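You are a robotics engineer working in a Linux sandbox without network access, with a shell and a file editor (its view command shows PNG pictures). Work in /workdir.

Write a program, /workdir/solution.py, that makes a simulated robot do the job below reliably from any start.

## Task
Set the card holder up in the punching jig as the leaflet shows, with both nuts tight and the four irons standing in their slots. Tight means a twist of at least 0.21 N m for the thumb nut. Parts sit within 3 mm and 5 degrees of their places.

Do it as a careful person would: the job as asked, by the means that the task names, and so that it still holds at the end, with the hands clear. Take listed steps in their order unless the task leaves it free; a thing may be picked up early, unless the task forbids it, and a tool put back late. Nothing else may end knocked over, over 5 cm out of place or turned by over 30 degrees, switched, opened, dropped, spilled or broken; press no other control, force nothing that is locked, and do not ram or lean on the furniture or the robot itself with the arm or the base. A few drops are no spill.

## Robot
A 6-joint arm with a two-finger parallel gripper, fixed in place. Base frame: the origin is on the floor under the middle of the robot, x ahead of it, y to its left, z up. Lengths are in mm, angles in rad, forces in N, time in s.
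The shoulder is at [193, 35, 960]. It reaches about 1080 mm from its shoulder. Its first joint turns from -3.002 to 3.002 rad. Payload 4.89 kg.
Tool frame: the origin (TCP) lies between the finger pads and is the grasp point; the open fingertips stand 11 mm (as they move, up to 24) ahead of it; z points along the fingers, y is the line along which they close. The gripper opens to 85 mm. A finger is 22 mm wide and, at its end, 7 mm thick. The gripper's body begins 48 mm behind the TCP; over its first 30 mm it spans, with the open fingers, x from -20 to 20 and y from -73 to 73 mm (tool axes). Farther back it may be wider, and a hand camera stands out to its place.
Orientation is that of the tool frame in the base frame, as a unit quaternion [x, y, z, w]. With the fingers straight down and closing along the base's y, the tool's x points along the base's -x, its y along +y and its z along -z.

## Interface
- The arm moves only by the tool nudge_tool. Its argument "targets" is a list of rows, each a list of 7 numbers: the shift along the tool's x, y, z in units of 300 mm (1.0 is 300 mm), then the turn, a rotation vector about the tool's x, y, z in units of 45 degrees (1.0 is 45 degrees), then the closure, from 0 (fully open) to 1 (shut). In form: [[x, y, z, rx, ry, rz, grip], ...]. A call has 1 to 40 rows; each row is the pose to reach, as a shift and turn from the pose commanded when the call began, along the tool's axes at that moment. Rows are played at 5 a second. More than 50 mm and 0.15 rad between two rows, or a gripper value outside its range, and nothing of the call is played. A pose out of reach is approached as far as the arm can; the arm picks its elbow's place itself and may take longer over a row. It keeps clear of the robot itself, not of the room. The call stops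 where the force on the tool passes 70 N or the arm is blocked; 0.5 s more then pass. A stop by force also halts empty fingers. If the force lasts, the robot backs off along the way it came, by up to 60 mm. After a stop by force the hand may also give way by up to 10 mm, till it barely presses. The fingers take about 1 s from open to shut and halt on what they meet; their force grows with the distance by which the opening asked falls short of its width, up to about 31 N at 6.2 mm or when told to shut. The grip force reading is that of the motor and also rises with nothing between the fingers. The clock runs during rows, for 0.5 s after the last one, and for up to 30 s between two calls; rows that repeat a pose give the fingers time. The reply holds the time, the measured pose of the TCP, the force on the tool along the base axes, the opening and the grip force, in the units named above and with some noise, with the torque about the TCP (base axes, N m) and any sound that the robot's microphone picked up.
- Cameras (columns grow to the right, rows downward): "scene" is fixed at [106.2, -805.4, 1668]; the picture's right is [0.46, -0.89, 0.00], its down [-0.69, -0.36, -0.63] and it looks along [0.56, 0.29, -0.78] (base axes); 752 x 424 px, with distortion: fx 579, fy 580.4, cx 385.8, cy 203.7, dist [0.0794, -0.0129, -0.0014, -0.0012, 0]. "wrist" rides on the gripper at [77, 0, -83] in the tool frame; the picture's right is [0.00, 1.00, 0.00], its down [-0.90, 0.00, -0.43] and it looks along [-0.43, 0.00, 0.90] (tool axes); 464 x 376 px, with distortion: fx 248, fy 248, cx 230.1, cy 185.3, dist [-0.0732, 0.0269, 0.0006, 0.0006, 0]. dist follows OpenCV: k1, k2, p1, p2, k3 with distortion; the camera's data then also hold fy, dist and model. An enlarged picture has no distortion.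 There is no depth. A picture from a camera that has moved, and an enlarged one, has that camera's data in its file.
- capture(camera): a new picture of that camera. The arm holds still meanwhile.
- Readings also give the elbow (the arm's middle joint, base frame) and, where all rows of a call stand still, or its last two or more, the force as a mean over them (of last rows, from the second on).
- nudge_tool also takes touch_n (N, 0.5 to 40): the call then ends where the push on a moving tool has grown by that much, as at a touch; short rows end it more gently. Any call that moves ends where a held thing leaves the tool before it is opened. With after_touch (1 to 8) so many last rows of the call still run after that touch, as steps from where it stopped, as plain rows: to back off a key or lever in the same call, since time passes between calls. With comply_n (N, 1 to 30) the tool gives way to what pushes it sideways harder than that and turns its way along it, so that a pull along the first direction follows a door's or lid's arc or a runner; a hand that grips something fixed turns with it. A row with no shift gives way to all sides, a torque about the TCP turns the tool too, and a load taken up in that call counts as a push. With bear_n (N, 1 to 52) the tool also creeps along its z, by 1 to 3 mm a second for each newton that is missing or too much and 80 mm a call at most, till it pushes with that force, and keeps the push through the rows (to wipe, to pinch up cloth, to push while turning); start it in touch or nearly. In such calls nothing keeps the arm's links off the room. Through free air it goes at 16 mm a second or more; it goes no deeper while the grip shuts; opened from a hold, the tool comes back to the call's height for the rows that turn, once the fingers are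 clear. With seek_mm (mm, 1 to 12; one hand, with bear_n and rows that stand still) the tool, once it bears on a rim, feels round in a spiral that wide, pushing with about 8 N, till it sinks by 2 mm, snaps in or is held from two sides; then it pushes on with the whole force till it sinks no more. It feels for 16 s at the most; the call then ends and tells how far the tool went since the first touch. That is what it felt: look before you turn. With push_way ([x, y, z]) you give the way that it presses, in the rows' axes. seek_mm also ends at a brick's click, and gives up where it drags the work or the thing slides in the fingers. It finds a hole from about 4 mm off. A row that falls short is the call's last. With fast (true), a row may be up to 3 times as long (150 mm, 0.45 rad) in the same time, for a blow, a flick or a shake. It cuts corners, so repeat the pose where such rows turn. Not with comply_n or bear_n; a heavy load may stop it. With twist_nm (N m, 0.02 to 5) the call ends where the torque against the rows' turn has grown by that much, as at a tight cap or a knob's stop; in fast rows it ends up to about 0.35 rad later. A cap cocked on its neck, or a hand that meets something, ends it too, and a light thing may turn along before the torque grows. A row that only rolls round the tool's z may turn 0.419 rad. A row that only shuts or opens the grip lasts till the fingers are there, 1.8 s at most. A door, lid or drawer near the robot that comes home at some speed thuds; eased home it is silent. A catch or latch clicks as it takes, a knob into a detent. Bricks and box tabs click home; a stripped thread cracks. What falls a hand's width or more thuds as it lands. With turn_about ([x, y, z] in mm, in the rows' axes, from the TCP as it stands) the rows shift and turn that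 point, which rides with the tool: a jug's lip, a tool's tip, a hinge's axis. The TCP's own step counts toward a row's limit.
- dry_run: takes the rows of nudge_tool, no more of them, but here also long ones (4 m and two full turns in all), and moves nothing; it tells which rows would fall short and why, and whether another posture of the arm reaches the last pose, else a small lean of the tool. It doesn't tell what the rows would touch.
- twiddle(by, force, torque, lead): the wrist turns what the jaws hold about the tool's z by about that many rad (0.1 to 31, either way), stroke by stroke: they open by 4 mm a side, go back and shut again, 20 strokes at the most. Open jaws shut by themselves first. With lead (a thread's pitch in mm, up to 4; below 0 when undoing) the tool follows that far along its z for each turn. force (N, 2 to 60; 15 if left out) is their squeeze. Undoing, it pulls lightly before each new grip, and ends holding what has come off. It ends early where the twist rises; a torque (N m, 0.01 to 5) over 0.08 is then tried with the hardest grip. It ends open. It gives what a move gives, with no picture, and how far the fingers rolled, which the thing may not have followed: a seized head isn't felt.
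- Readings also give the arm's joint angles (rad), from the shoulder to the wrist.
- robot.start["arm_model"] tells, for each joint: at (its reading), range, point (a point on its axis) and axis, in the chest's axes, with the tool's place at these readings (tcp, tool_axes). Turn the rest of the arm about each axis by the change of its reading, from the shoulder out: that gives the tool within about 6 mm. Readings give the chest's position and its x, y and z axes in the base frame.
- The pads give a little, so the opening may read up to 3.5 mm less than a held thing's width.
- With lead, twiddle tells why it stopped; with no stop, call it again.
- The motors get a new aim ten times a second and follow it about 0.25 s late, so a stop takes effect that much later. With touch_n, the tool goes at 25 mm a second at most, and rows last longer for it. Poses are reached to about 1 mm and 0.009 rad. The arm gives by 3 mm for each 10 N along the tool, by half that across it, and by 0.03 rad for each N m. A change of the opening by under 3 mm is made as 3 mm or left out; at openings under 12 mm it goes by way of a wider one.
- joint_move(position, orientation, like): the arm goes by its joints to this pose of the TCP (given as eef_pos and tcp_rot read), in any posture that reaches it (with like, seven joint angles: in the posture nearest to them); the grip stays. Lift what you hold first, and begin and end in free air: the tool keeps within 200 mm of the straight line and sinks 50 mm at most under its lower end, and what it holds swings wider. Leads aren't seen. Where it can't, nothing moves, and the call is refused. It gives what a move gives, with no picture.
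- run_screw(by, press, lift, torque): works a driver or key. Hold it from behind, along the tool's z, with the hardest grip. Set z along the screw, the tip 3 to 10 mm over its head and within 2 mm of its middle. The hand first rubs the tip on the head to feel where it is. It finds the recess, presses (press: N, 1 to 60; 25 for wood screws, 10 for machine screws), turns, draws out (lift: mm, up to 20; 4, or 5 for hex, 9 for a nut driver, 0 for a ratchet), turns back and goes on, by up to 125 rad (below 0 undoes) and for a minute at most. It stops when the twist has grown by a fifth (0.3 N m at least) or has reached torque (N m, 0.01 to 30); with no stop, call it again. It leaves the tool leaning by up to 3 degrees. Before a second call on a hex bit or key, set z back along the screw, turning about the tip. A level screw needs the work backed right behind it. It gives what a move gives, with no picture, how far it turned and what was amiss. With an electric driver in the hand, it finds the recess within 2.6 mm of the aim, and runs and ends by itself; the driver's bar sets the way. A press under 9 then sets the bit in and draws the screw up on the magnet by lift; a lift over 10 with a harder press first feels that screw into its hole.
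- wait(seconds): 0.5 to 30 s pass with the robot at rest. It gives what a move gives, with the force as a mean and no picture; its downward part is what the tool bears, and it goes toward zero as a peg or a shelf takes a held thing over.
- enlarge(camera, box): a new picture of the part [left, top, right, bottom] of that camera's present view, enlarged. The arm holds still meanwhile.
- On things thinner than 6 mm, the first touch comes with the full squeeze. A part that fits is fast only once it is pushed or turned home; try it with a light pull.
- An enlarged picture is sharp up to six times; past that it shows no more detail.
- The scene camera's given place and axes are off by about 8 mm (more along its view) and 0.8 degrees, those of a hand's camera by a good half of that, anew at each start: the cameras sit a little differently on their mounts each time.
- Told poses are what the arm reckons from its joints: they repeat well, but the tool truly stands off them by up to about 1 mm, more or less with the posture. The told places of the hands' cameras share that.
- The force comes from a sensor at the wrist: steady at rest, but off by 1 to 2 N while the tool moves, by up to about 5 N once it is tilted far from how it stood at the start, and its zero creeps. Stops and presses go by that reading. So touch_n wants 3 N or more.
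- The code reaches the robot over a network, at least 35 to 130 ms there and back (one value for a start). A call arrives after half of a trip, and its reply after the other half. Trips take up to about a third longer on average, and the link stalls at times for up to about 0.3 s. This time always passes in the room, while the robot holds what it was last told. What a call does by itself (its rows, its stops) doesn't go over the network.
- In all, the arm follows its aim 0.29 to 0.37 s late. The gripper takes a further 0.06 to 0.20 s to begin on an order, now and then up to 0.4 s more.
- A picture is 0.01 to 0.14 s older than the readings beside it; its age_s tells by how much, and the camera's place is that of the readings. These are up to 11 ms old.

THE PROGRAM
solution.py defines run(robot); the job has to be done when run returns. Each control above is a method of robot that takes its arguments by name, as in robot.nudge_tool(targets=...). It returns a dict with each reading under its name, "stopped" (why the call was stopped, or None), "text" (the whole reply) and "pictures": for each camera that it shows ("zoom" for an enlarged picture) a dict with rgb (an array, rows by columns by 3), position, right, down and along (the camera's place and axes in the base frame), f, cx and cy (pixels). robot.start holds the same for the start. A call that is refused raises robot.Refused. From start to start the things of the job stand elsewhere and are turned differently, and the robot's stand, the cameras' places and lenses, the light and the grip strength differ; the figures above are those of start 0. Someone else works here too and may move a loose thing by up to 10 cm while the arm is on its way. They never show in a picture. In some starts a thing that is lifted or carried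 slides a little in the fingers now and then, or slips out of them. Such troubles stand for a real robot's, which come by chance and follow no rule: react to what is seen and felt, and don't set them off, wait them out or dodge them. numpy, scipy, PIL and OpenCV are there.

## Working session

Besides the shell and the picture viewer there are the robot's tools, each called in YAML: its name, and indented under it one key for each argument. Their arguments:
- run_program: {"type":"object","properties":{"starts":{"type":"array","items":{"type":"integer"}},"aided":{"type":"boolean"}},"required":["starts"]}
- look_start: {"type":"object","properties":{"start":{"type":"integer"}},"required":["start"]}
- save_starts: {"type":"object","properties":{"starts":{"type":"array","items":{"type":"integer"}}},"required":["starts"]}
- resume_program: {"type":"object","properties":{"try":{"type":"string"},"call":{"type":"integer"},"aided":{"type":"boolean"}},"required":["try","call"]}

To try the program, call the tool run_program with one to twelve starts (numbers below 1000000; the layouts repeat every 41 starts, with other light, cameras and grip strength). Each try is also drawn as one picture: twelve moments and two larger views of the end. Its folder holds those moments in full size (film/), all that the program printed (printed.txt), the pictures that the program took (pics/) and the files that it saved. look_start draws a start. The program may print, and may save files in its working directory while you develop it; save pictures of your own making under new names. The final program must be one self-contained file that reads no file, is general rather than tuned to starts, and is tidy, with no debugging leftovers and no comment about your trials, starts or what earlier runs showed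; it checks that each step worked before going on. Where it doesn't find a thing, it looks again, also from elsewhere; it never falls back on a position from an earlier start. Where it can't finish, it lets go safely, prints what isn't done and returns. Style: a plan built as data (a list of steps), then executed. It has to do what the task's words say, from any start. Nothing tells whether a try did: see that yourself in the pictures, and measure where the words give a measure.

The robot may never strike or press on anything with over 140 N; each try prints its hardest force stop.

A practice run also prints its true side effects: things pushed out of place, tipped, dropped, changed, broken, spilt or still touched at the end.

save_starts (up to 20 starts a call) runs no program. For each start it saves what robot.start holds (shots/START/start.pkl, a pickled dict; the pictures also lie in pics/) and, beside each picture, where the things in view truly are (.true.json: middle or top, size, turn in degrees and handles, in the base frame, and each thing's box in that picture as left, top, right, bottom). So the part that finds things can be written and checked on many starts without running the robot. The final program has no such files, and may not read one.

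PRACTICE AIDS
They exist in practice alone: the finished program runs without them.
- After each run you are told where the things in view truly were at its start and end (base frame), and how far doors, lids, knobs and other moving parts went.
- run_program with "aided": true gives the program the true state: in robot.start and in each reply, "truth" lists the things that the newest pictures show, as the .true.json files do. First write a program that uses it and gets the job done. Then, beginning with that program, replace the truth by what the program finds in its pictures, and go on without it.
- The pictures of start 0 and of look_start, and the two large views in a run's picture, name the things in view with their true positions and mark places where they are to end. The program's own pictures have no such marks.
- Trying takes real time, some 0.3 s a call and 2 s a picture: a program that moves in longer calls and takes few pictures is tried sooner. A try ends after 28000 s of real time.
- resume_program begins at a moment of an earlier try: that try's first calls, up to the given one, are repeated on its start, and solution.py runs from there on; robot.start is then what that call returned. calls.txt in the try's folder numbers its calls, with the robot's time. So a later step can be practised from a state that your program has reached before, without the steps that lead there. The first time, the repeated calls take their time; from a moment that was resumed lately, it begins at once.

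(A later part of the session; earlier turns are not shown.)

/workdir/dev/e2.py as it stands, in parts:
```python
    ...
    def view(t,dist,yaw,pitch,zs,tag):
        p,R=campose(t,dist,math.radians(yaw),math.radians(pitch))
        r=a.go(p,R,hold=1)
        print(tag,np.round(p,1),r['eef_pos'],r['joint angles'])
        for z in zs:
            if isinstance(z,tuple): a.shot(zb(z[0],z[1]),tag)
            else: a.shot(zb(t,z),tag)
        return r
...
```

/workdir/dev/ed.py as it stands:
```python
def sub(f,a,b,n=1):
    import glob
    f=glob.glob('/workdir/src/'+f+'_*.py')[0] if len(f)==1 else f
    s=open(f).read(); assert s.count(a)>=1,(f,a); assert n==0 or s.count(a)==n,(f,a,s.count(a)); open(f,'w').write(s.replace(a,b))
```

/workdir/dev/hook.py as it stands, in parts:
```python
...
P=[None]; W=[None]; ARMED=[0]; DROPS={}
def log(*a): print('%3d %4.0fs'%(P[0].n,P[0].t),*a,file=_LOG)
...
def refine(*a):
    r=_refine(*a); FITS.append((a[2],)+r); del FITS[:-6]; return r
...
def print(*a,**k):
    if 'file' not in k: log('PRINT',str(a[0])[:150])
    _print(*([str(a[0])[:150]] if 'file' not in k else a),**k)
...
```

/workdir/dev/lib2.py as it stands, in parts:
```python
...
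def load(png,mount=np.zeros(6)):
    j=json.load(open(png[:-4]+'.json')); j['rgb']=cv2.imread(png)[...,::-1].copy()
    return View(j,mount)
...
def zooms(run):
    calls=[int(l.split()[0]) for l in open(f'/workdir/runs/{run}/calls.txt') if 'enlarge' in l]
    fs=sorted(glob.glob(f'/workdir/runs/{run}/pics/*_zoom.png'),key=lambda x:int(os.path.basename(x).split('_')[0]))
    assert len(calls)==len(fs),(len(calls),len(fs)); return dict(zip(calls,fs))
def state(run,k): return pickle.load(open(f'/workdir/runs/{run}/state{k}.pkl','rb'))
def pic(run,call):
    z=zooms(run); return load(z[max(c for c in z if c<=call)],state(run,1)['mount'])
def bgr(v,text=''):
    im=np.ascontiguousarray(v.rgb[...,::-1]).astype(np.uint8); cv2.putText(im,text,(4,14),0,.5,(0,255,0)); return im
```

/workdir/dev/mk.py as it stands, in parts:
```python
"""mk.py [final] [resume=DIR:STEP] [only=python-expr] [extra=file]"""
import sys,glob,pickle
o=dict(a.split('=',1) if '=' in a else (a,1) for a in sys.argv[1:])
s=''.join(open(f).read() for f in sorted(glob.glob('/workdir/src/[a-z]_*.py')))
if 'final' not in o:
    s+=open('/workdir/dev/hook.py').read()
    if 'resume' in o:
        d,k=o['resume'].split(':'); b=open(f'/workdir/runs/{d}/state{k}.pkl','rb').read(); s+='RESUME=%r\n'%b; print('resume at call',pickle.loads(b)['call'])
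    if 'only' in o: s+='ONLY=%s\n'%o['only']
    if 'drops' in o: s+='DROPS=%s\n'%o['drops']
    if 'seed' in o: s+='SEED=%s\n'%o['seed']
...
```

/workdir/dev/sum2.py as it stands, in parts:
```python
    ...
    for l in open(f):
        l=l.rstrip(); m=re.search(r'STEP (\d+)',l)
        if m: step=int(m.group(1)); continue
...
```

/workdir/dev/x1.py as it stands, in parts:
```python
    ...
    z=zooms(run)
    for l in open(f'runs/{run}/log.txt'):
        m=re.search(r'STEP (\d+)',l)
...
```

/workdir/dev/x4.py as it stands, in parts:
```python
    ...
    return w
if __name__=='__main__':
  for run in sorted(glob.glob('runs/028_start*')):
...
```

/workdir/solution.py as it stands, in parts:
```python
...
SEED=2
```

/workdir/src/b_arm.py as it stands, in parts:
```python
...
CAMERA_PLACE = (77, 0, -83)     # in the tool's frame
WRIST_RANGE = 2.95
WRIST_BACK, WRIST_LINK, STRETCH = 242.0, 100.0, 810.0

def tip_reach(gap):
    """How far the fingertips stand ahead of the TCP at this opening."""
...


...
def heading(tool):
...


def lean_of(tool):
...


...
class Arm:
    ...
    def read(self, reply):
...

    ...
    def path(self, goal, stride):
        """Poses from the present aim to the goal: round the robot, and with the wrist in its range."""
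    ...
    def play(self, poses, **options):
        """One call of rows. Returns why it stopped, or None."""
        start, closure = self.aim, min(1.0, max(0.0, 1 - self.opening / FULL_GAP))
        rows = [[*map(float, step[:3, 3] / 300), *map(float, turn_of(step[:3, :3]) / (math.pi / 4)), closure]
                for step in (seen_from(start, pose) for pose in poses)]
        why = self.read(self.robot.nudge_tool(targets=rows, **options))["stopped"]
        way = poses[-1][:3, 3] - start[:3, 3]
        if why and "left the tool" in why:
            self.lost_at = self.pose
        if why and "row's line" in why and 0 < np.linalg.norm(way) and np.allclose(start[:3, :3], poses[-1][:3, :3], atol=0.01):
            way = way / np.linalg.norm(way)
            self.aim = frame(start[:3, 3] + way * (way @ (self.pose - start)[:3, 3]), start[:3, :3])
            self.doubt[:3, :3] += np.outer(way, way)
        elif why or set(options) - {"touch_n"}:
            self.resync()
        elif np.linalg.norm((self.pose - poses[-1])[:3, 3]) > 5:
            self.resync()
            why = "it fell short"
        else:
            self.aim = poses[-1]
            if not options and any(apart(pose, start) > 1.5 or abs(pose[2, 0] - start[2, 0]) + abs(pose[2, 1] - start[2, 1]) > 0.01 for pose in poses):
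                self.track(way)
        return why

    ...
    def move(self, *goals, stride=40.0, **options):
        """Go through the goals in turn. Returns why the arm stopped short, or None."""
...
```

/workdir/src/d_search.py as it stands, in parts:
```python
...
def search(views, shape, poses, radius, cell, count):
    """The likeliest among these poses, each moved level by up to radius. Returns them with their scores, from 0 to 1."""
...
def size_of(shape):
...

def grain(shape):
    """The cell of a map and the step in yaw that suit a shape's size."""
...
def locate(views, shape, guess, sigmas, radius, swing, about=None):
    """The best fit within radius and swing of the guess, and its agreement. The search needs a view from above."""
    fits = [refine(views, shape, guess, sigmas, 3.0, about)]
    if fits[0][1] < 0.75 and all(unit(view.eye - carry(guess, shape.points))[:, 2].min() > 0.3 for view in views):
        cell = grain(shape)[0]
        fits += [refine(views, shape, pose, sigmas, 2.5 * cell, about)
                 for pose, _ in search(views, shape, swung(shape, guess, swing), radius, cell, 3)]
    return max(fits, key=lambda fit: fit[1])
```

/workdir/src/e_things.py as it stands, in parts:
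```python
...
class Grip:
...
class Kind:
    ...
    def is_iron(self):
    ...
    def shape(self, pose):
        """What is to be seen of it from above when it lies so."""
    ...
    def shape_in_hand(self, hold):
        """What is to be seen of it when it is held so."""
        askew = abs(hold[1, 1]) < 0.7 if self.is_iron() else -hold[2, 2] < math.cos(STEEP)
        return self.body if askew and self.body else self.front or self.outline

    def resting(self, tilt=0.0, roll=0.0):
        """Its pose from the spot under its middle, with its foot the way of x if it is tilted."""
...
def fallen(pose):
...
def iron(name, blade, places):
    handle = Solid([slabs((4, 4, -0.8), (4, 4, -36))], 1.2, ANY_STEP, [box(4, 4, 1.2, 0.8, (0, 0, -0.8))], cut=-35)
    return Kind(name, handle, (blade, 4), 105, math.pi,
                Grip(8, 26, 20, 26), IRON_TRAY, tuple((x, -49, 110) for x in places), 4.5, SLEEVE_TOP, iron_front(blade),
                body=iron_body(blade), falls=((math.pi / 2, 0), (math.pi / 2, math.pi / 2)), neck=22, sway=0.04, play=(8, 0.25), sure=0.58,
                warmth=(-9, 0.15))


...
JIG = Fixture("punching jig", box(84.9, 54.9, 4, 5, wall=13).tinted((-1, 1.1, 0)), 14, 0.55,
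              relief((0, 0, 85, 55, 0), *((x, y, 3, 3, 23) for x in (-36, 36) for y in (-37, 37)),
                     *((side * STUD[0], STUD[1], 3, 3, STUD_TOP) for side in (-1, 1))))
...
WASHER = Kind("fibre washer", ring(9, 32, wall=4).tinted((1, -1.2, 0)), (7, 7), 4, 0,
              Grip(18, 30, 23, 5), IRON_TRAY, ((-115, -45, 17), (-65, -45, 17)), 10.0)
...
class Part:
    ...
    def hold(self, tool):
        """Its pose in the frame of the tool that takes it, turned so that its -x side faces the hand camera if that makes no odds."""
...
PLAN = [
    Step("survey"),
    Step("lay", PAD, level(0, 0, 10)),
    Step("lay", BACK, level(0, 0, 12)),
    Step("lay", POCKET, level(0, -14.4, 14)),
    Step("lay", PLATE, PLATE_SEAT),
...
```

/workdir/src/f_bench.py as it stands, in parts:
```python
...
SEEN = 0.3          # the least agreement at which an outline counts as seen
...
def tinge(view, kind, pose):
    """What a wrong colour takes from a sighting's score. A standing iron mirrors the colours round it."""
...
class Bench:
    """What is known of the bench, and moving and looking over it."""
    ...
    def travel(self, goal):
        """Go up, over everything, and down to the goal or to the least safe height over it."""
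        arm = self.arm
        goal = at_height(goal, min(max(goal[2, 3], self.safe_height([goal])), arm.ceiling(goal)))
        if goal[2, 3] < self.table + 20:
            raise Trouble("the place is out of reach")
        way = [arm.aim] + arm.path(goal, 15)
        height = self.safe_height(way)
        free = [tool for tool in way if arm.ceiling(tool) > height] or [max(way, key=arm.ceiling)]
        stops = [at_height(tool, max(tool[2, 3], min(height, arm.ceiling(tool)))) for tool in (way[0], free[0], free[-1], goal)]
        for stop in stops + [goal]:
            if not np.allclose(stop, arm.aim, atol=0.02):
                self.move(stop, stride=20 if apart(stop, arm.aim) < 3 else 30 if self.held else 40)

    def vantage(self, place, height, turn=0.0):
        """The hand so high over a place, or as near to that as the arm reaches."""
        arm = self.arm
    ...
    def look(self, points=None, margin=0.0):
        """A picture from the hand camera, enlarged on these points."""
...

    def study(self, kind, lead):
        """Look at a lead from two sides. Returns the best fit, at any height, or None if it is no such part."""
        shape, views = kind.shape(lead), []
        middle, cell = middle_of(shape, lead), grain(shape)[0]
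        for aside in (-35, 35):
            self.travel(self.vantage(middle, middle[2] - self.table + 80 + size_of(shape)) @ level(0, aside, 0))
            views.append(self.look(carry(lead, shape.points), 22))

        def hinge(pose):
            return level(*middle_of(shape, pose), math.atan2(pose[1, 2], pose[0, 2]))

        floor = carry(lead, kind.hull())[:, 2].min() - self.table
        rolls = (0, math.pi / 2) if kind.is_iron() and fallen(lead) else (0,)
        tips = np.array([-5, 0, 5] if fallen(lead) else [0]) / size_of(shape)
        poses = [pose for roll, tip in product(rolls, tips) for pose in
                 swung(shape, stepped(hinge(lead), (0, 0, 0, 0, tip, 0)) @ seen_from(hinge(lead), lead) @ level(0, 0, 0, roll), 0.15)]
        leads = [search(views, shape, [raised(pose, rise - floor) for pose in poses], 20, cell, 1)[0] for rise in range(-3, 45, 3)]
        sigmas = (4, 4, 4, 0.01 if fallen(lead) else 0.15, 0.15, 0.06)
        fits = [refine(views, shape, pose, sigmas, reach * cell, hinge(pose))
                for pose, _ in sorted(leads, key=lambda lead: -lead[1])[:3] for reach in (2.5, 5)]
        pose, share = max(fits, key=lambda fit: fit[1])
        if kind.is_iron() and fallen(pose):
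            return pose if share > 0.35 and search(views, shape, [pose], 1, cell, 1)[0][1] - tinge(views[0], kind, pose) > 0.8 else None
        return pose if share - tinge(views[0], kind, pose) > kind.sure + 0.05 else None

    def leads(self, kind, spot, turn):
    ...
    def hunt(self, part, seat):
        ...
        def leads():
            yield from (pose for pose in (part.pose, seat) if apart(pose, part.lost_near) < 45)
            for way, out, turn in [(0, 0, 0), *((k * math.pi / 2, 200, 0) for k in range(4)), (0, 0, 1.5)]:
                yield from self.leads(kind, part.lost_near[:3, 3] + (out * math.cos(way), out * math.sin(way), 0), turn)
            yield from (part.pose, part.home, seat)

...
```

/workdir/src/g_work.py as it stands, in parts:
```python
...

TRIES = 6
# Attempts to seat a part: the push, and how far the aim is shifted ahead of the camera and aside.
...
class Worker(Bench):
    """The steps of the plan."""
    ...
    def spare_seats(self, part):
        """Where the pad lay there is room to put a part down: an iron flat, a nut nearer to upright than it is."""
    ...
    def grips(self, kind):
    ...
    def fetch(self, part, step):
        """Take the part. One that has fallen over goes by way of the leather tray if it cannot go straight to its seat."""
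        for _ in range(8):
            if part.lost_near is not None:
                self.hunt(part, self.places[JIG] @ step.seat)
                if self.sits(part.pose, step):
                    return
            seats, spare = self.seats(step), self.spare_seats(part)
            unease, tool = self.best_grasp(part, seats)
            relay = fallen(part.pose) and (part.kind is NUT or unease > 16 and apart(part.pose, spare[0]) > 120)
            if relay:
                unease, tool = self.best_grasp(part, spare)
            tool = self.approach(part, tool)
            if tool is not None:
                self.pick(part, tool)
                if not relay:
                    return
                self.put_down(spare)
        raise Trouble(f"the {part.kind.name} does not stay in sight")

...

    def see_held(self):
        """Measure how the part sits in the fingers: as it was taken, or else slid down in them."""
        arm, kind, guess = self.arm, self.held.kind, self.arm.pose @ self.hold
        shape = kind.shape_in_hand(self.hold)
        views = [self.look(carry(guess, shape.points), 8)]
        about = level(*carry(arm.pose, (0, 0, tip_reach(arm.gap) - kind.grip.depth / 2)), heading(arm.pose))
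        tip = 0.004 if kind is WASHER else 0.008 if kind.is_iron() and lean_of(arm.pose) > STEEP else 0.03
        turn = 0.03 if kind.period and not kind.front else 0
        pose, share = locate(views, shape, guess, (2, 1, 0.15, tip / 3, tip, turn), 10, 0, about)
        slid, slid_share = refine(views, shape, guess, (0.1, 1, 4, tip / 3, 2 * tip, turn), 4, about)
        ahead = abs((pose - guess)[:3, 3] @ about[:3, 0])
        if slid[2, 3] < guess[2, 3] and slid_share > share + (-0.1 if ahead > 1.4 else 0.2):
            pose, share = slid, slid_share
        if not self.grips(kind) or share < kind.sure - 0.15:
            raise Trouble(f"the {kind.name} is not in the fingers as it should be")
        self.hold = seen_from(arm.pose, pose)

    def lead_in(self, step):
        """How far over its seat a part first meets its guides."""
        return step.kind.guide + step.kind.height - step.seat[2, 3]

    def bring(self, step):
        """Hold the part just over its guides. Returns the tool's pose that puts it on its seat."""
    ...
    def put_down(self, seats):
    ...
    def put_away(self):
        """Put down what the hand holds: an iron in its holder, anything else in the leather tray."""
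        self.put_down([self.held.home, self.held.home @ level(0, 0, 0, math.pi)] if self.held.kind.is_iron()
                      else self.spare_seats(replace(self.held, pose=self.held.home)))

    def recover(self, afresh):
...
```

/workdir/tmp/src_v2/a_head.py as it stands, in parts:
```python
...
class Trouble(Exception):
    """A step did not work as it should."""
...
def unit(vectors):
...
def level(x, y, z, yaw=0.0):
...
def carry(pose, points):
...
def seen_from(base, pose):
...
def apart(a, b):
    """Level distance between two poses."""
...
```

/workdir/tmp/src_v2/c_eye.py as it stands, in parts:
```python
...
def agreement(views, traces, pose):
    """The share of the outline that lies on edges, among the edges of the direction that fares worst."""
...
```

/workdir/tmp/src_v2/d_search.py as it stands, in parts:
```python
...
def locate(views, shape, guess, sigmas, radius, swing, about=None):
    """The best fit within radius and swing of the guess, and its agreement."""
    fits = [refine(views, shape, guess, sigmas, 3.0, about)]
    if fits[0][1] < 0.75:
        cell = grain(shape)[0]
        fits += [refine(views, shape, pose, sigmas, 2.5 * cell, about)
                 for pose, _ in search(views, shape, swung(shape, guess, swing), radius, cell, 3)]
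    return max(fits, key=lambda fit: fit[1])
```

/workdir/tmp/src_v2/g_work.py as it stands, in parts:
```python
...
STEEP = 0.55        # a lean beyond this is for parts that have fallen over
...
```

```bash
cd /workdir && python3 dev/sum2.py 031 47 48; sed -n '/^242 /,/^316 /p' runs/031_start43/log.txt | cut -c1-170 | head -8;  sed -n '/^220 /,/^250 /p' runs/031_start44/log.txt | cut -c1-170 | head -12
```

```text
== 47
13 145 ! the arm stopped: INJECTED: the held thing left the tool
13 164 study [576.7 -263.5 753.3 y-4.2 t96.3] 0.69 T[-0.9 1.5 0.9] y0 t97
13 164 grasp unease 7.4 lean 0.15 wrist 1.0
13 179 held 0.67 0.60 T[1.3 5.6 1.4] y-1 t3
13 194 short 7.2
13 198 held 0.60 0.64 T[1.3 5.2 1.9] y-0 t2
13 213 short 7.1
13 217 held 0.59 0.65 T[0.8 5.2 1.9] y-0 t2
13 232 short 7.0
13 237 held SLID 0.66 0.60 T[0.4 4.9 4.3] y-0 t2
13 252 short 5.0
13 257 held 0.61 0.63 T[0.7 4.8 3.9] y-1 t2
13 272 short 5.0
13 277 held 0.61 0.62 T[1.2 4.8 4.2] y-0 t1
13 292 short 4.7
13 297 held 0.66 0.59 T[0.6 5.5 3.9] y-1 t1
13 312 short 4.2
13 321 ! the narrow stitching iron does not sit in its place
13 324 ! the arm stopped: it fell short
13 352 study [726.6 -68.5 756.4 y-11.5 t91.3] 0.45 T[-4.2 4. 11.4] y-4 t107
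13 352 grasp unease 4.8 lean 0.60 wrist 1.7
13 372 held 0.54 0.71 T[ -1.5 -13.1 4.5] y-2 t16
13 382 short 2.8
13 389 ! the narrow stitching iron does not sit in its place
13 410 study [702.0 -286.5 798.3 y-97.5 t96.4] 0.42 T[ 0.6 96.7 -24.1] y89 t121
13 410 grasp unease 15.1 lean 0.45 wrist 0.9
13 417 ! the fingers missed the narrow stitching iron
13 426 study [704.5 -299.8 788.2 y169.6 t87.0] 0.42 T[ -4.9 110.2 -5.4] y2 t121
13 426 grasp unease 30.2 lean 0.60 wrist 0.9
13 426 grasp unease 25.1 lean 0.00 wrist 1.2
13 429 ! the fingers met something on their way down
13 431 PRINT FAILED STEP
14 442 ! the arm stopped: INJECTED: the held thing left the tool
14 455 study [597.1 -561.0 762.5 y-82.3 t86.6] 0.62 T[ 0.8 1. -0.4] y-2 t90
14 455 grasp unease 29.2 lean 0.45 wrist -1.0
14 455 grasp unease 23.2 lean 0.00 wrist -1.1
14 472 put down [515.2 256.6 762.7 y-178.9 t90.0]
14 478 study [514.8 256.7 760.3 y-178.0 t88.7] 0.67 T[-0.6 0.7 -0.1] y-1 t90
14 478 grasp unease 4.3 lean 0.75 wrist -1.0
14 492 ! the narrow stitching iron is not in the fingers as it should be
14 499 put down [475.3 -559.0 884.3 y91.5 t0.3]
14 519 study [583.9 -555.4 763.7 y-87.5 t100.2] 0.67 T[ 3.7 0.7 -3. ] y-1 t103
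14 519 grasp unease 33.0 lean 0.75 wrist -0.7
14 519 grasp unease 22.9 lean 0.00 wrist -1.1
14 523 ! the fingers met something on their way down
14 532 study [586.6 -556.9 758.5 y-88.8 t103.1] 0.71 T[ 0.5 1.3 -0.3] y-0 t103
14 532 grasp unease 29.2 lean 0.75 wrist -0.7
14 532 grasp unease 21.5 lean 0.00 wrist -1.0
14 535 ! the fingers met something on their way down
14 544 study [583.7 -555.3 764.3 y-87.6 t100.3] 0.65 T[ 3.9 0.6 -3.7] y-1 t103
14 544 grasp unease 33.4 lean 0.75 wrist -0.7
14 544 grasp unease 27.4 lean 0.15 wrist -1.0
14 548 ! the fingers met something on their way down
14 557 study [584.0 -555.2 764.4 y-87.7 t100.4] 0.58 T[ 3.6 0.4 -3.8] y-1 t103
14 557 grasp unease 33.6 lean 0.75 wrist -0.7
14 557 grasp unease 27.4 lean 0.00 wrist -1.0
14 562 ! the fingers met something on their way down
14 564 PRINT FAILED STEP
15 574 ! the arm stopped: INJECTED: the held thing left the tool
15 593 study [702.1 -283.6 801.2 y62.9 t85.1] 0.41 T[ -96.3 -166.9 -36.7] y11 t97
15 593 grasp unease 13.4 lean 0.75 wrist 0.8
15 601 ! the fingers missed the wide stitching iron
15 610 study [700.5 -290.4 802.1 y59.3 t86.6] 0.40 T[ -94.4 -160.2 -39. ] y15 t97
15 610 grasp unease 12.5 lean 0.75 wrist 0.8
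15 616 ! the fingers missed the wide stitching iron
15 625 study [700.4 -291.6 801.9 y58.3 t86.9] 0.39 T[ -94.2 -159.1 -39.1] y16 t97
15 625 grasp unease 13.0 lean 0.90 wrist 0.7
15 631 ! the fingers missed the wide stitching iron
15 640 study [701.3 -294.1 797.9 y43.3 t87.5] 0.44 T[ -94.9 -156.6 -35.6] y31 t97
15 640 grasp unease 14.4 lean 0.75 wrist 0.8
15 647 ! the fingers missed the wide stitching iron
15 656 study [700.6 -293.7 799.6 y56.6 t85.0] 0.42 T[ -95.1 -156.8 -35. ] y17 t97
15 656 grasp unease 14.0 lean 0.75 wrist 0.8
15 663 ! the fingers missed the wide stitching iron
15 665 PRINT FAILED STEP
16 676 ! the arm stopped: INJECTED: the held thing left the tool
16 695 study [665.4 -414.6 754.5 y-105.9 t96.6] 0.71 T[-0.2 0.3 -0.5] y-0 t97
16 695 grasp unease 14.4 lean 0.75 wrist -0.3
16 701 ! the fingers met something on their way down
16 711 study [665.2 -414.5 754.9 y-105.9 t96.7] 0.56 T[-0.1 0.2 -1.1] y-0 t97
16 711 grasp unease 15.5 lean 0.60 wrist -0.4
16 715 ! the fingers met something on their way down
16 724 study [665.3 -414.6 753.8 y-106.0 t97.0] 0.78 T[-0.2 0.3 -0.3] y-0 t97
16 724 grasp unease 16.1 lean 0.60 wrist -0.4
16 724 grasp unease 9.5 lean 0.15 wrist -0.5
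16 741 put down [515.3 257.0 758.9 y-178.6 t89.9]
16 747 study [515.0 256.2 759.5 y-177.9 t88.9] 0.56 T[-1. 1.2 0.5] y-0 t90
16 747 grasp unease 4.0 lean 0.75 wrist -1.0
16 761 held 0.60 0.41 T[-1.3 0.7 1.5] y1 t1
16 770 short -2.3
16 775 placed [-0.3 3.5 -0.1 y0.2 t1.7] 0.94 T[ 0.6 1.2 -0.7] y-0 t3
== 48
13 163 ! the arm stopped: INJECTED: the held thing left the tool
13 176 study [677.9 -498.5 766.4 y-73.7 t86.5] 0.55 T[ 0.4 1.2 -0.1] y-0 t87
13 176 grasp unease 10.3 lean 0.30 wrist -1.1
13 184 ! the arm stopped: stopped in row 7: the held thing left the tool; the commanded pose is now the measured 
13 192 study [682.9 -506.0 765.9 y-79.8 t87.6] 0.73 T[-0.3 0.3 -0.7] y-0 t87
13 192 grasp unease 8.1 lean 0.45 wrist -0.9
13 200 ! the arm stopped: stopped in row 7: the held thing left the tool; the commanded pose is now the measured 
13 208 study [685.8 -517.1 768.3 y-87.1 t85.4] 0.63 T[-0.5 0.7 -1.1] y-1 t87
13 208 grasp unease 5.3 lean 0.30 wrist -0.8
13 222 held SLID 0.67 0.75 T[-0.6 -0.5 1.3] y-0 t2
13 226 short -1.7
13 231 placed [1.2 -4.5 0.4 y0.0 t2.2] 0.96 T[ 0.7 -1.5 -0.2] y-0 t3
14 239 ! the arm stopped: INJECTED: the held thing left the tool
14 247 study [521.0 -677.8 860.1 y-93.4 t2.8] 0.92 T[-1.5 1. -0.2] y0 t3
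14 261 held 1.00 1.00 T[ 0.3 0.2 -2.2] y-0 t0
14 271 short 1.7
14 274 placed [1.2 -0.3 0.1 y-0.0 t3.0] 1.00 T[ 0.3 0.1 -0.2] y-0 t0
15 284 ! the arm stopped: INJECTED: the held thing left the tool
15 322 study [743.2 -402.7 753.9 y-78.4 t90.9] 0.51 T[-0.8 1.3 -0.8] y0 t90
15 322 grasp unease 24.1 lean 0.60 wrist -0.7
15 322 grasp unease 21.9 lean 0.45 wrist -0.8
15 328 ! the fingers met something on their way down
15 338 study [743.1 -402.4 754.3 y-78.0 t90.0] 0.63 T[-0.8 1.3 -0.3] y-0 t90
15 338 grasp unease 24.0 lean 0.60 wrist -0.7
15 338 grasp unease 22.4 lean 0.60 wrist -0.7
15 343 ! the fingers met something on their way down
15 352 study [743.2 -402.2 754.5 y-77.8 t89.7] 0.68 T[-0.9 1.3 -0.3] y-0 t90
15 352 grasp unease 27.0 lean 0.60 wrist -0.7
15 352 grasp unease 25.4 lean 0.60 wrist -0.7
15 357 ! the fingers met something on their way down
15 367 study [743.2 -402.4 754.3 y-78.1 t90.4] 0.65 T[-0.8 1.3 -0.7] y0 t90
15 367 grasp unease 28.0 lean 0.60 wrist -0.7
15 367 grasp unease 26.3 lean 0.00 wrist -1.0
15 372 ! the fingers met something on their way down
15 382 study [742.9 -402.0 755.7 y-77.6 t89.1] 0.58 T[-0.6 1.2 -0.9] y-0 t90
15 382 grasp unease 27.2 lean 0.75 wrist -0.6
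15 382 grasp unease 27.1 lean 0.75 wrist -0.6
15 388 ! the fingers met something on their way down
15 390 PRINT FAILED STEP
16 392 ! the arm stopped: it fell short
16 395 ! the arm stopped: it fell short
16 398 ! the arm stopped: it fell short
16 401 ! the arm stopped: it fell short
16 404 ! the arm stopped: it fell short
16 416 ! the arm stopped: INJECTED: the held thing left the tool
16 418 PRINT FAILED STEP
242  395s  put down [611.8 214.4 764.4 y100.9 t89.9]
248  402s  study [611.8 214.4 764.4 y100.9 t89.9] -> no [612.5 215.6 757.9 y-85.2 t92.3] 0.86 T[-0.2 -0.6  1. ] y-13 t92
254  408s  leads
260  414s  leads 676,170,t90
266  423s  study [680.8 222.3 764.5 y-95.8 t90.0] -> no [685.2 200.8 751.6 y90.6 t91.9] 0.38 T[-71.4  13.9   7.6] y-9 t92
272  429s  leads
278  436s  leads
284  442s  leads
220  353s    STOP nudge_tool INJECTED: the held thing left the tool [613.1, -605.2, 917.2]
220  353s PRINT stand the left wide stitching iron: the arm stopped: INJECTED: the held thing left the tool
227  358s  leads 654,-493,t90
233  366s  study [706.4 -494.6 768.9 y178.5 t90.0] -> no [684.7 -487.4 768.0 y161.9 t85.0] 0.21 T[ -54.5 -182.5   43.6] y-76 t4
239  372s  leads 825,-544,t90 818,-542,t90 713,-548,t90 700,-752,t90 850,-552,t90 709,-612,t90
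245  380s  study [874.9 -558.8 768.9 y163.4 t90.0] -> no [878.4 -561.8 745.2 y-14.6 t102.5] 0.19 T[-251.2 -120.8   50.5] y-79 t4
251  388s  study [868.8 -555.6 768.9 y165.6 t90.0] -> no [876.3 -560.3 749.3 y-8.2 t101.4] 0.16 T[-248.9 -122.3   47.4] y-86 t4
256  396s  study [717.0 -495.8 768.9 y-94.6 t90.0] -> no [719.7 -498.0 761.1 y86.5 t95.4] 0.07 T[-136.6 -118.    41. ] y-0 t4
262  406s  study [697.8 -804.1 768.9 y88.2 t90.0] -> no [710.5 -831.3 762.6 y95.4 t88.7] 0.32 T[-156.1   23.6   45.6] y-9 t1
268  415s  study [900.8 -564.9 768.9 y165.6 t90.0] -> no [884.2 -559.3 754.6 y-12.6 t95.3] 0.25 T[-255.4 -121.1   47.6] y-81 t4
274  424s  study [711.1 -559.7 768.9 y-92.5 t90.0] -> no [716.4 -541.3 763.0 y84.4 t94.7] 0.19 T[-133.5  -74.6   39.7] y2 t4
280  430s  leads 726,-411,t90 677,-341,t90 634,-337,t90 617,-483,t90 673,-437,t90 602,-412,t90
```

```bash
cd /workdir && sed -n '/^164 /,/^198 /p' runs/031_start47/log.txt | cut -c1-190; sed -n '/^478 /,/^499 /p' runs/031_start47/log.txt | cut -c1-190;  sed -n '/^388 /,/^410 /p' runs/031_start48/log.txt | cut -c1-190; sed -n '386,396p' runs/031_start48/calls.txt
cat > dev/x3.py <<'EOF'
exec(open('/workdir/dev/lib2.py').read())
ims=[bgr(pic(r,c),r+' '+str(c)) for r,c in (('031_start47',164),('031_start47',179),('031_start47',492),('031_start47',695),('031_start43',181),('031_start43',248),('031_start48',322),('031_start17',254))]
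cv2.imwrite('tmp/x.png',np.vstack([np.hstack(ims[k:k+4]) for k in (0,4)]))
EOF
python3 dev/x3.py
```

```text
164  265s  study [578.6 -264.1 761.7 y-5.8 t90.0] -> OK [576.7 -263.5 753.3 y-4.2 t96.3] 0.69 T[-0.9  1.5  0.9] y0 t97
164  265s  grasp unease 7.4 lean 0.15 wrist 1.0
167  274s  found [576.7 -263.5 753.3 y-4.2 t96.3] 0.98 T[-0.9  1.5  0.9] y0 t97
178  297s  glance punching jig 0.21 [-1.2 -1.1 40.1 y-0.1 t0.0]
179  297s  held  steady[-1.1 -5.6 0.2 y0.0 t0.5]0.67 slid[-1.0 0.1 1.0 y-0.0 t0.2]0.60 gap 8.0 T[1.3 5.6 1.4] y-1 t3
193  318s   settle 12 [-3.17  3.11]
194  322s  insert short 7.2 [-2.3  0.4] [0.7, 0.6, 2.4]
197  326s  glance punching jig 0.22 [-1.1 -1.1 40.1 y-0.3 t0.0]
198  326s  held  steady[-0.2 0.2 -0.0 y0.0 t0.1]0.60 slid[-0.2 -0.4 -2.5 y0.0 t0.8]0.64 gap 8.0 T[1.3 5.2 1.9] y-0 t2
478  777s  study [515.2 256.6 762.7 y-178.9 t90.0] -> OK [514.8 256.7 760.3 y-178.0 t88.7] 0.67 T[-0.6  0.7 -0.1] y-1 t90
478  777s  grasp unease 4.3 lean 0.75 wrist -1.0
480  786s  found [514.8 256.7 760.3 y-178.0 t88.7] 1.00 T[-0.6  0.7 -0.1] y-1 t90
492  809s PRINT stand the right narrow stitching iron: the narrow stitching iron is not in the fingers as it should be
499  824s  put down [475.3 -559.0 884.3 y91.5 t0.3]
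388  669s PRINT stand the left wide stitching iron: the fingers met something on their way down
390  672s PRINT FAILED STEP
391  674s DROP at row 23
391  674s STEP 16 stand the right wide stitching iron (real 577s)
392  676s PRINT stand the right wide stitching iron: the arm stopped: it fell short
395  680s PRINT stand the right wide stitching iron: the arm stopped: it fell short
398  684s PRINT stand the right wide stitching iron: the arm stopped: it fell short
401  688s PRINT stand the right wide stitching iron: the arm stopped: it fell short
404  692s PRINT stand the right wide stitching iron: the arm stopped: it fell short
409  700s  found [518.3 -722.9 860.5 y-92.7 t0.0] 0.95 T[-0.3  0.9 -0.5] y-1 t2
416  716s    STOP nudge_tool INJECTED: the held thing left the tool [643.6, -333.8, 917.6]
416  716s PRINT stand the right wide stitching iron: the arm stopped: INJECTED: the held thing left the tool
418  719s PRINT FAILED STEP
420  722s END real 609s
386 664.1 s nudge_tool
387 665.2 s nudge_tool
388 669.3 s nudge_tool
389 670.8 s nudge_tool
390 672.5 s nudge_tool
391 674.3 s nudge_tool
392 675.6 s nudge_tool
393 677.1 s nudge_tool
394 678.5 s nudge_tool
395 679.6 s nudge_tool
396 681.1 s nudge_tool
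```

View /workdir/tmp/x.png

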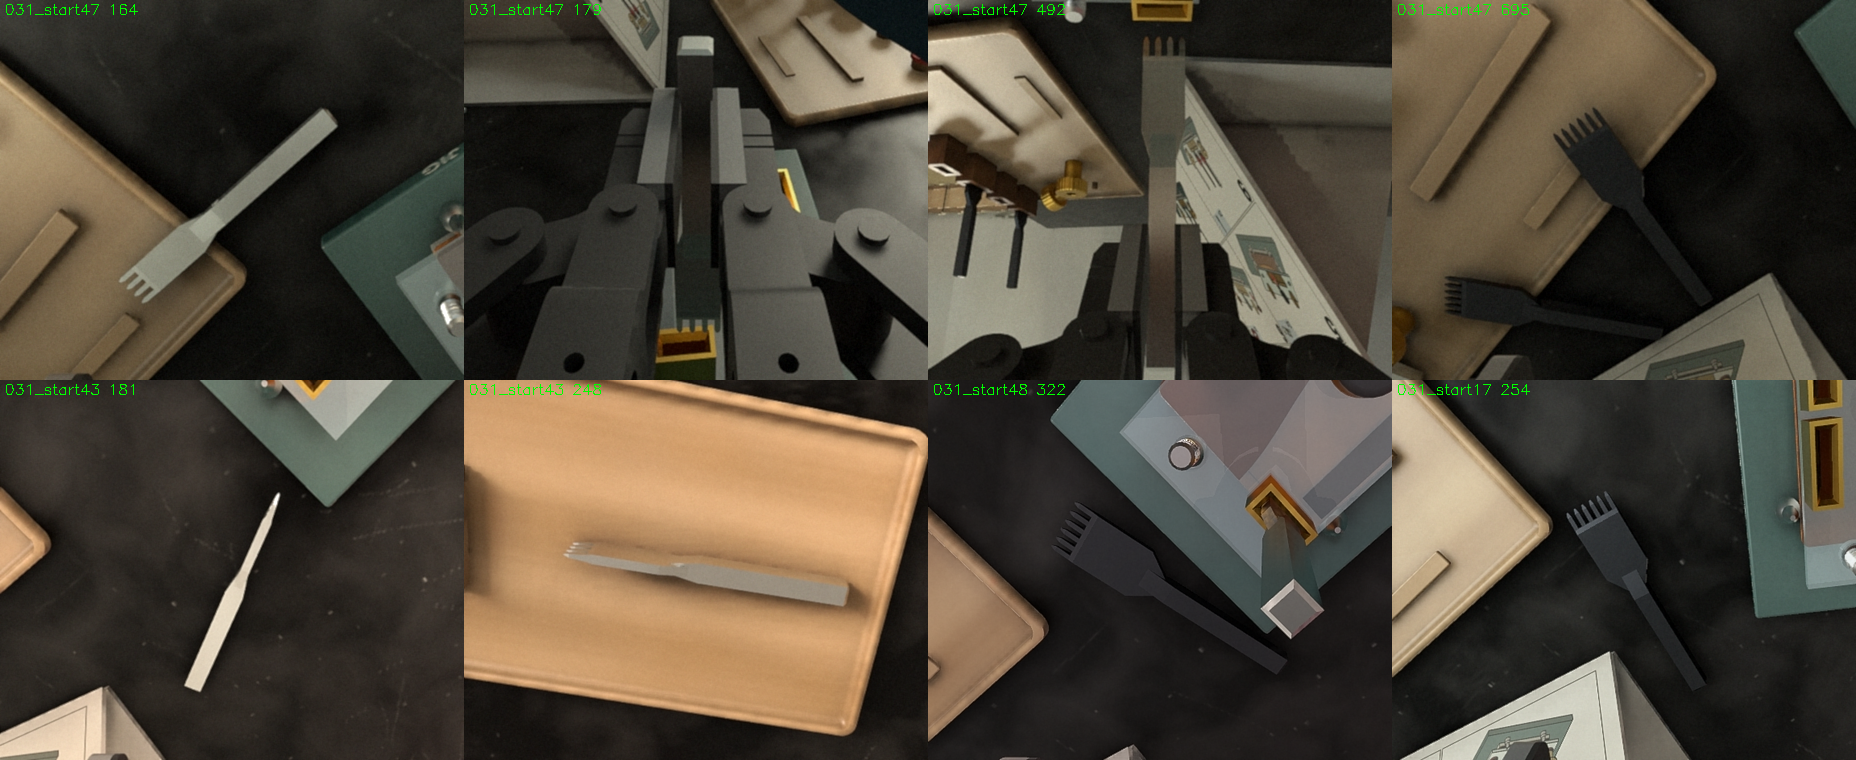

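```bash
cd /workdir && cat > dev/x5.py <<'EOF'
exec(open('/workdir/dev/lib2.py').read())
from multiprocessing import Pool
def cases():
    for run in sorted(glob.glob('runs/03[01]_start*')):
        run=os.path.basename(run); z=zooms(run); calls=sorted(z); step=0
        for l in open(f'runs/{run}/log.txt'):
            m=re.search(r'STEP (\d+)',l)
            if m: step=int(m.group(1))
            m=re.search(r'^ *(\d+) .* study \[(\S+) (\S+) (\S+) y\S+ t(\S+)\] -> (\S+) \[(\S+) (\S+) (\S+) .*?\] (\S+) T\[(.*?)\]',l)
            if m and step>=13 and float(m.group(5))>45:
                c=int(m.group(1)); i=calls.index(c); err=np.array(m.group(11).split(),float)
                yield run,step,c,[z[calls[i-1]],z[c]],np.array(m.groups()[1:4],float),np.linalg.norm(err)<13,m.group(6),float(m.group(10))
def work(case):
    run,step,c,fs,top,true,ok,sh=case; kind=PLAN[step].kind; st=state(run,1)
    views=[load(f,st['mount']) for f in fs]
    mids=[]
    for v in views:
        d=v.camera[:3,:3]@np.r_[(np.array(v.rgb.shape[1::-1])/2-v.centre)/v.focal,1]; mids.append(v.eye+d*(top[2]-v.eye[2])/d[2])
    mid=np.mean(mids,0); way=mid-top
    lead=level(*(top+unit(way)*52.5)[:2],st['table']+8,math.atan2(way[1],way[0]))@kind.resting(math.pi/2,0)
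    b=Bench.__new__(Bench); b.table=st['table']; it=iter(views); b.travel=lambda g:None; b.vantage=lambda *a:np.eye(4); b.look=lambda *a:next(it)
    F=[]; r0=globals()['refine']
    def r(*a): x=r0(*a); F.append(x); return x
    globals()['refine']=r; res=b.study(kind,lead); globals()['refine']=r0
    pose,share=max(F,key=lambda f:f[1]); shape=kind.body
    score=search(views,shape,[pose],1,grain(shape)[0],1)[0][1]
    return run,c,true,ok,sh,share,score,tinge(views[0],kind,pose),res is not None,pose,fs
if __name__=='__main__':
    cv2.setNumThreads(1)
    R=Pool(os.cpu_count()).map(work,list(cases())); pickle.dump(R,open('tmp/x5.pkl','wb'))
    T=[r for r in R if r[2]]; Fa=sorted([r for r in R if not r[2]],key=lambda r:-(r[5]+r[6]-r[7]))
    print(len(T),len(Fa))
    for r in sorted(T,key=lambda r:r[5]+r[6]-r[7])[:12]+Fa[:16]: print(r[0],r[1],r[2],r[3],'was %.2f share %.2f score %.2f tinge %.2f sum %.2f'%(*r[4:8],r[5]+r[6]-r[7]),r[8])
EOF
nproc; time OMP_NUM_THREADS=1 python3 dev/x5.py
```

```text
2
41 41
031_start43 302 True no was 0.37 share 0.45 score 0.75 tinge 0.03 sum 1.16 False
031_start43 382 True no was 0.44 share 0.48 score 0.76 tinge 0.03 sum 1.21 False
031_start43 323 True no was 0.56 share 0.52 score 0.78 tinge 0.02 sum 1.28 False
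031_start47 478 True OK was 0.67 share 0.44 score 0.88 tinge 0.00 sum 1.31 True
031_start15 273 True OK was 0.42 share 0.42 score 0.90 tinge 0.00 sum 1.33 True
031_start17 267 True OK was 0.43 share 0.47 score 0.87 tinge 0.00 sum 1.33 True
031_start43 296 True no was 0.65 share 0.59 score 0.78 tinge 0.02 sum 1.35 False
031_start48 382 True OK was 0.58 share 0.51 score 0.86 tinge 0.00 sum 1.37 True
031_start47 352 True OK was 0.45 share 0.45 score 0.94 tinge 0.00 sum 1.40 True
031_start15 352 True OK was 0.49 share 0.46 score 0.94 tinge 0.00 sum 1.40 True
031_start48 322 True OK was 0.51 share 0.55 score 0.86 tinge 0.00 sum 1.41 True
031_start48 367 True OK was 0.65 share 0.55 score 0.86 tinge 0.00 sum 1.41 True
031_start47 610 False OK was 0.40 share 0.45 score 0.83 tinge 0.00 sum 1.28 True
031_start44 444 False OK was 0.35 share 0.41 score 0.86 tinge 0.00 sum 1.27 True
031_start47 640 False OK was 0.44 share 0.45 score 0.82 tinge 0.00 sum 1.26 True
031_start47 625 False OK was 0.39 share 0.40 score 0.84 tinge 0.00 sum 1.24 True
031_start44 366 False OK was 0.38 share 0.36 score 0.88 tinge 0.00 sum 1.24 True
031_start47 410 False OK was 0.42 share 0.41 score 0.82 tinge 0.00 sum 1.23 True
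031_start44 286 False OK was 0.36 share 0.35 score 0.87 tinge 0.00 sum 1.22 True
031_start47 656 False OK was 0.42 share 0.38 score 0.83 tinge 0.00 sum 1.21 True
031_start47 593 False OK was 0.41 share 0.39 score 0.82 tinge 0.00 sum 1.21 True
031_start44 342 False no was 0.28 share 0.32 score 0.88 tinge 0.00 sum 1.21 False
031_start44 417 False OK was 0.40 share 0.42 score 0.78 tinge 0.00 sum 1.20 False
031_start44 326 False OK was 0.39 share 0.36 score 0.84 tinge 0.00 sum 1.20 True
031_start48 304 False no was 0.43 share 0.43 score 0.76 tinge 0.00 sum 1.19 False
031_start44 404 False no was 0.32 share 0.30 score 0.88 tinge 0.00 sum 1.19 False
031_start44 410 False no was 0.28 share 0.37 score 0.81 tinge 0.00 sum 1.18 True
031_start44 360 False no was 0.28 share 0.30 score 0.89 tinge 0.00 sum 1.18 False
real	2m9.063s
user	3m56.371s
sys	0m3.468s
```

```bash
cd /workdir && python3 - <<'EOF'
import glob,re,collections
G=collections.defaultdict(list)
for f in glob.glob('runs/02[6-9]_start*/log.txt')+glob.glob('runs/03*_start*/log.txt'):
    step=0
    for l in open(f):
        m=re.search(r'STEP (\d+)',l)
        if m: step=int(m.group(1))
        m=re.search(r'insert short (\S+)',l)
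        if m: G[min(step,13)].append(float(m.group(1)))
for k in sorted(G):
    v=sorted(G[k]); print(k,len(v),v[:2],[x for x in v if x>np.median(v)+1.2] if (np:=__import__('numpy')) else 0)
EOF
python3 - <<'EOF'
exec(open('/workdir/dev/ed.py').read())
sub('d','''    """The best fit within radius and swing of the guess, and its agreement. The search needs a view from above."""
    fits = [refine(views, shape, guess, sigmas, 3.0, about)]
    if fits[0][1] < 0.75 and all(unit(view.eye - carry(guess, shape.points))[:, 2].min() > 0.3 for view in views):
''','''    """The best fit within radius and swing of the guess, and its agreement."""
    fits = [refine(views, shape, guess, sigmas, 3.0, about)]
    if fits[0][1] < 0.75:
''')
sub('e','''else -hold[2, 2] < math.cos(STEEP)''','''else lean_of(hold) > STEEP''')
sub('e','Grip(8, 26, 20, 26)','Grip(8, 18, 20, 26)')
sub('f','''    def study(self, kind, lead):
        """Look at a lead from two sides. Returns the best fit, at any height, or None if it is no such part."""
''','''    def study(self, kind, lead, turn=0.0):
        """Look at a lead from two sides, and from two more if in doubt. Returns the best fit, at any height,
        or None if it is no such part."""
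''')
sub('f','''80 + size_of(shape)) @ level(0, aside, 0))''','''80 + size_of(shape), turn) @ level(0, aside, 0))''')
sub('f','''        if kind.is_iron() and fallen(pose):
            return pose if share > 0.35 and search(views, shape, [pose], 1, cell, 1)[0][1] - tinge(views[0], kind, pose) > 0.8 else None
        return pose if share - tinge(views[0], kind, pose) > kind.sure + 0.05 else None
''','''        margin = share - tinge(views[0], kind, pose)
        margin += search(views, shape, [pose], 1, cell, 1)[0][1] - 1.3 if kind.is_iron() and fallen(pose) else -kind.sure - 0.05
        if -0.12 < margin < 0 and not turn:
            return self.study(kind, pose, 1.2)
        return pose if margin > 0 else None
''')
sub('f','part.lost_near) < 45)','part.lost_near) < 120)')
sub('g','unease > 16 and','unease > 5.5 and')
s=open('/workdir/src/g_work.py').read()
a=s.index('    def see_held(self):'); b=s.index('    def lead_in(')
s=s[:a]+'''    def see_held(self):
        """Measure how the part sits in the fingers: as it was taken, or else slid down in them.
        Of one that was taken up lying, the camera can tell little more than the grasp does."""
        arm, kind, guess = self.arm, self.held.kind, self.arm.pose @ self.hold
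        shape, steep = kind.shape_in_hand(self.hold), lean_of(self.hold) > STEEP
        views = [self.look(carry(guess, shape.points), 8)]
        about = level(*carry(arm.pose, (0, 0, tip_reach(arm.gap) - kind.grip.depth / 2)), heading(arm.pose))
        tip, turn = 0.004 if kind is WASHER else 0.03, 0.03 if kind.period and not kind.front else 0
        if steep:
            pose, share = refine(views, shape, guess, (0.3, 1, 1, 0.01, 0.006, 0), 2.5, about)
        else:
            pose, share = locate(views, shape, guess, (2, 1, 0.15, tip / 3, tip, turn), 10, 0, about)
            slid, slid_share = refine(views, shape, guess, (0.1, 1, 4, tip / 3, 2 * tip, turn), 4, about)
            ahead = abs((pose - guess)[:3, 3] @ about[:3, 0])
            if slid[2, 3] < guess[2, 3] and slid_share > share + (-0.1 if ahead > 1.4 else 0.2):
                pose, share = slid, slid_share
        if not self.grips(kind) or (share < kind.sure - 0.15 and not steep):
            raise Trouble(f"the {kind.name} is not in the fingers as it should be")
        if share > SEEN - 0.05:
            self.hold = seen_from(arm.pose, pose)

'''+s[b:]
open('/workdir/src/g_work.py','w').write(s)
sub('g','''        """Put down what the hand holds: an iron in its holder, anything else in the leather tray."""
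        self.put_down([self.held.home, self.held.home @ level(0, 0, 0, math.pi)] if self.held.kind.is_iron()
                      else self.spare_seats(replace(self.held, pose=self.held.home)))
''','''        """Put down what the hand holds: an iron held from above in its holder, anything else in the leather tray."""
        part = self.held
        if part.kind.is_iron() and lean_of(self.hold) < STEEP:
            return self.put_down([part.home, part.home @ level(0, 0, 0, math.pi)])
        self.put_down(self.spare_seats(part if lean_of(self.hold) > STEEP else replace(part, pose=part.home)))
''')
sub('f','''        for stop in stops + [goal]:
            if not np.allclose(stop, arm.aim, atol=0.02):
                self.move(stop, stride=20 if apart(stop, arm.aim) < 3 else 30 if self.held else 40)
''','''        for stop in stops + [goal]:
            if not np.allclose(stop, arm.aim, atol=0.02):
                why = arm.move(stop, stride=20 if apart(stop, arm.aim) < 3 else 30 if self.held else 40)
                if why and not (why == FELL_SHORT and stop is stops[0]):
                    raise Trouble(f"the arm stopped: {why}")
''')
sub('b','''            why = "it fell short"''','''            why = FELL_SHORT''')
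sub('b','''WRIST_RANGE = 2.95
''','''FELL_SHORT = "it fell short"
WRIST_RANGE = 2.95
''')
EOF
```

```text
1 30 [-0.2, -0.1] [8.4]
2 30 [-0.1, 0.1] []
3 33 [0.3, 1.4] [6.2, 6.8, 22.5]
4 34 [-1.6, -0.5] [5.7, 6.1, 7.0, 7.6, 7.7, 20.6]
5 15 [0.2, 0.4] [3.0]
6 15 [-0.4, 0.4] [13.8, 14.2]
7 17 [-1.2, -1.0] []
9 17 [-1.3, -1.2] [1.9]
13 92 [-2.5, -2.4] [1.7, 1.8, 2.0, 2.4, 2.4, 2.8, 3.0, 4.2, 4.7, 5.0, 5.0, 7.0, 7.1, 7.2, 23.9, 24.0, 25.5, 25.8, 25.9, 25.9, 26.0, 26.0, 26.1, 26.3, 26.4, 26.4, 26.5, 26.6]
```

```bash
cd /workdir && python3 - <<'EOF'
exec(open('/workdir/dev/ed.py').read())
sub('e','tuple((x, -49, 110) for x in places), 4.5,','tuple((x, -49, 110) for x in places), 3.6,')
sub('g','TRIES = 6','TRIES = 8')
EOF
cat > dev/moved.py <<'EOF'

_perform3=Worker.perform
def perform3(s,step):
    i=PLAN.index(step)
    rng=np.random.default_rng([i,SEED,int(abs(s.lens_tool[0,3]*10)),int(abs(P[0].start['pictures']['wrist']['f']*100))])
    def shift(about):
        a=rng.uniform(0,6.28); d=rng.uniform(40,95); w=rng.uniform(-.3,.3); log('PRINT BELIEF SHIFT',round(d),round(a,1),round(w,2))
        return level(*(about[:3,3]+(d*math.cos(a),d*math.sin(a),0)),w)@level(*-about[:3,3])
    what=MOVES.get(i)
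    if what=='jig': s.places[JIG]=shift(s.places[JIG])@s.places[JIG]
    if what=='tray':
        t=step.kind.tray; T=shift(s.places[t]); s.places[t]=T@s.places[t]
        for p in s.loose:
            if p.kind.tray is t: p.pose=p.home=T@p.home
    if what=='part':
        p=next(p for p in s.loose if p.kind is step.kind); p.pose=p.home=shift(p.pose)@p.pose
    return _perform3(s,step)
Worker.perform=perform3
MOVES={1:'tray',2:'jig',3:'part',4:'tray',14:'jig'}
EOF
python3 dev/mk.py only='[1,2,3,4,13,14,15,16]' drops='{13:(12,26),15:(12,26),16:(14,26)}' seed=3 extra=dev/moved.py
```

```text
(no output)
```

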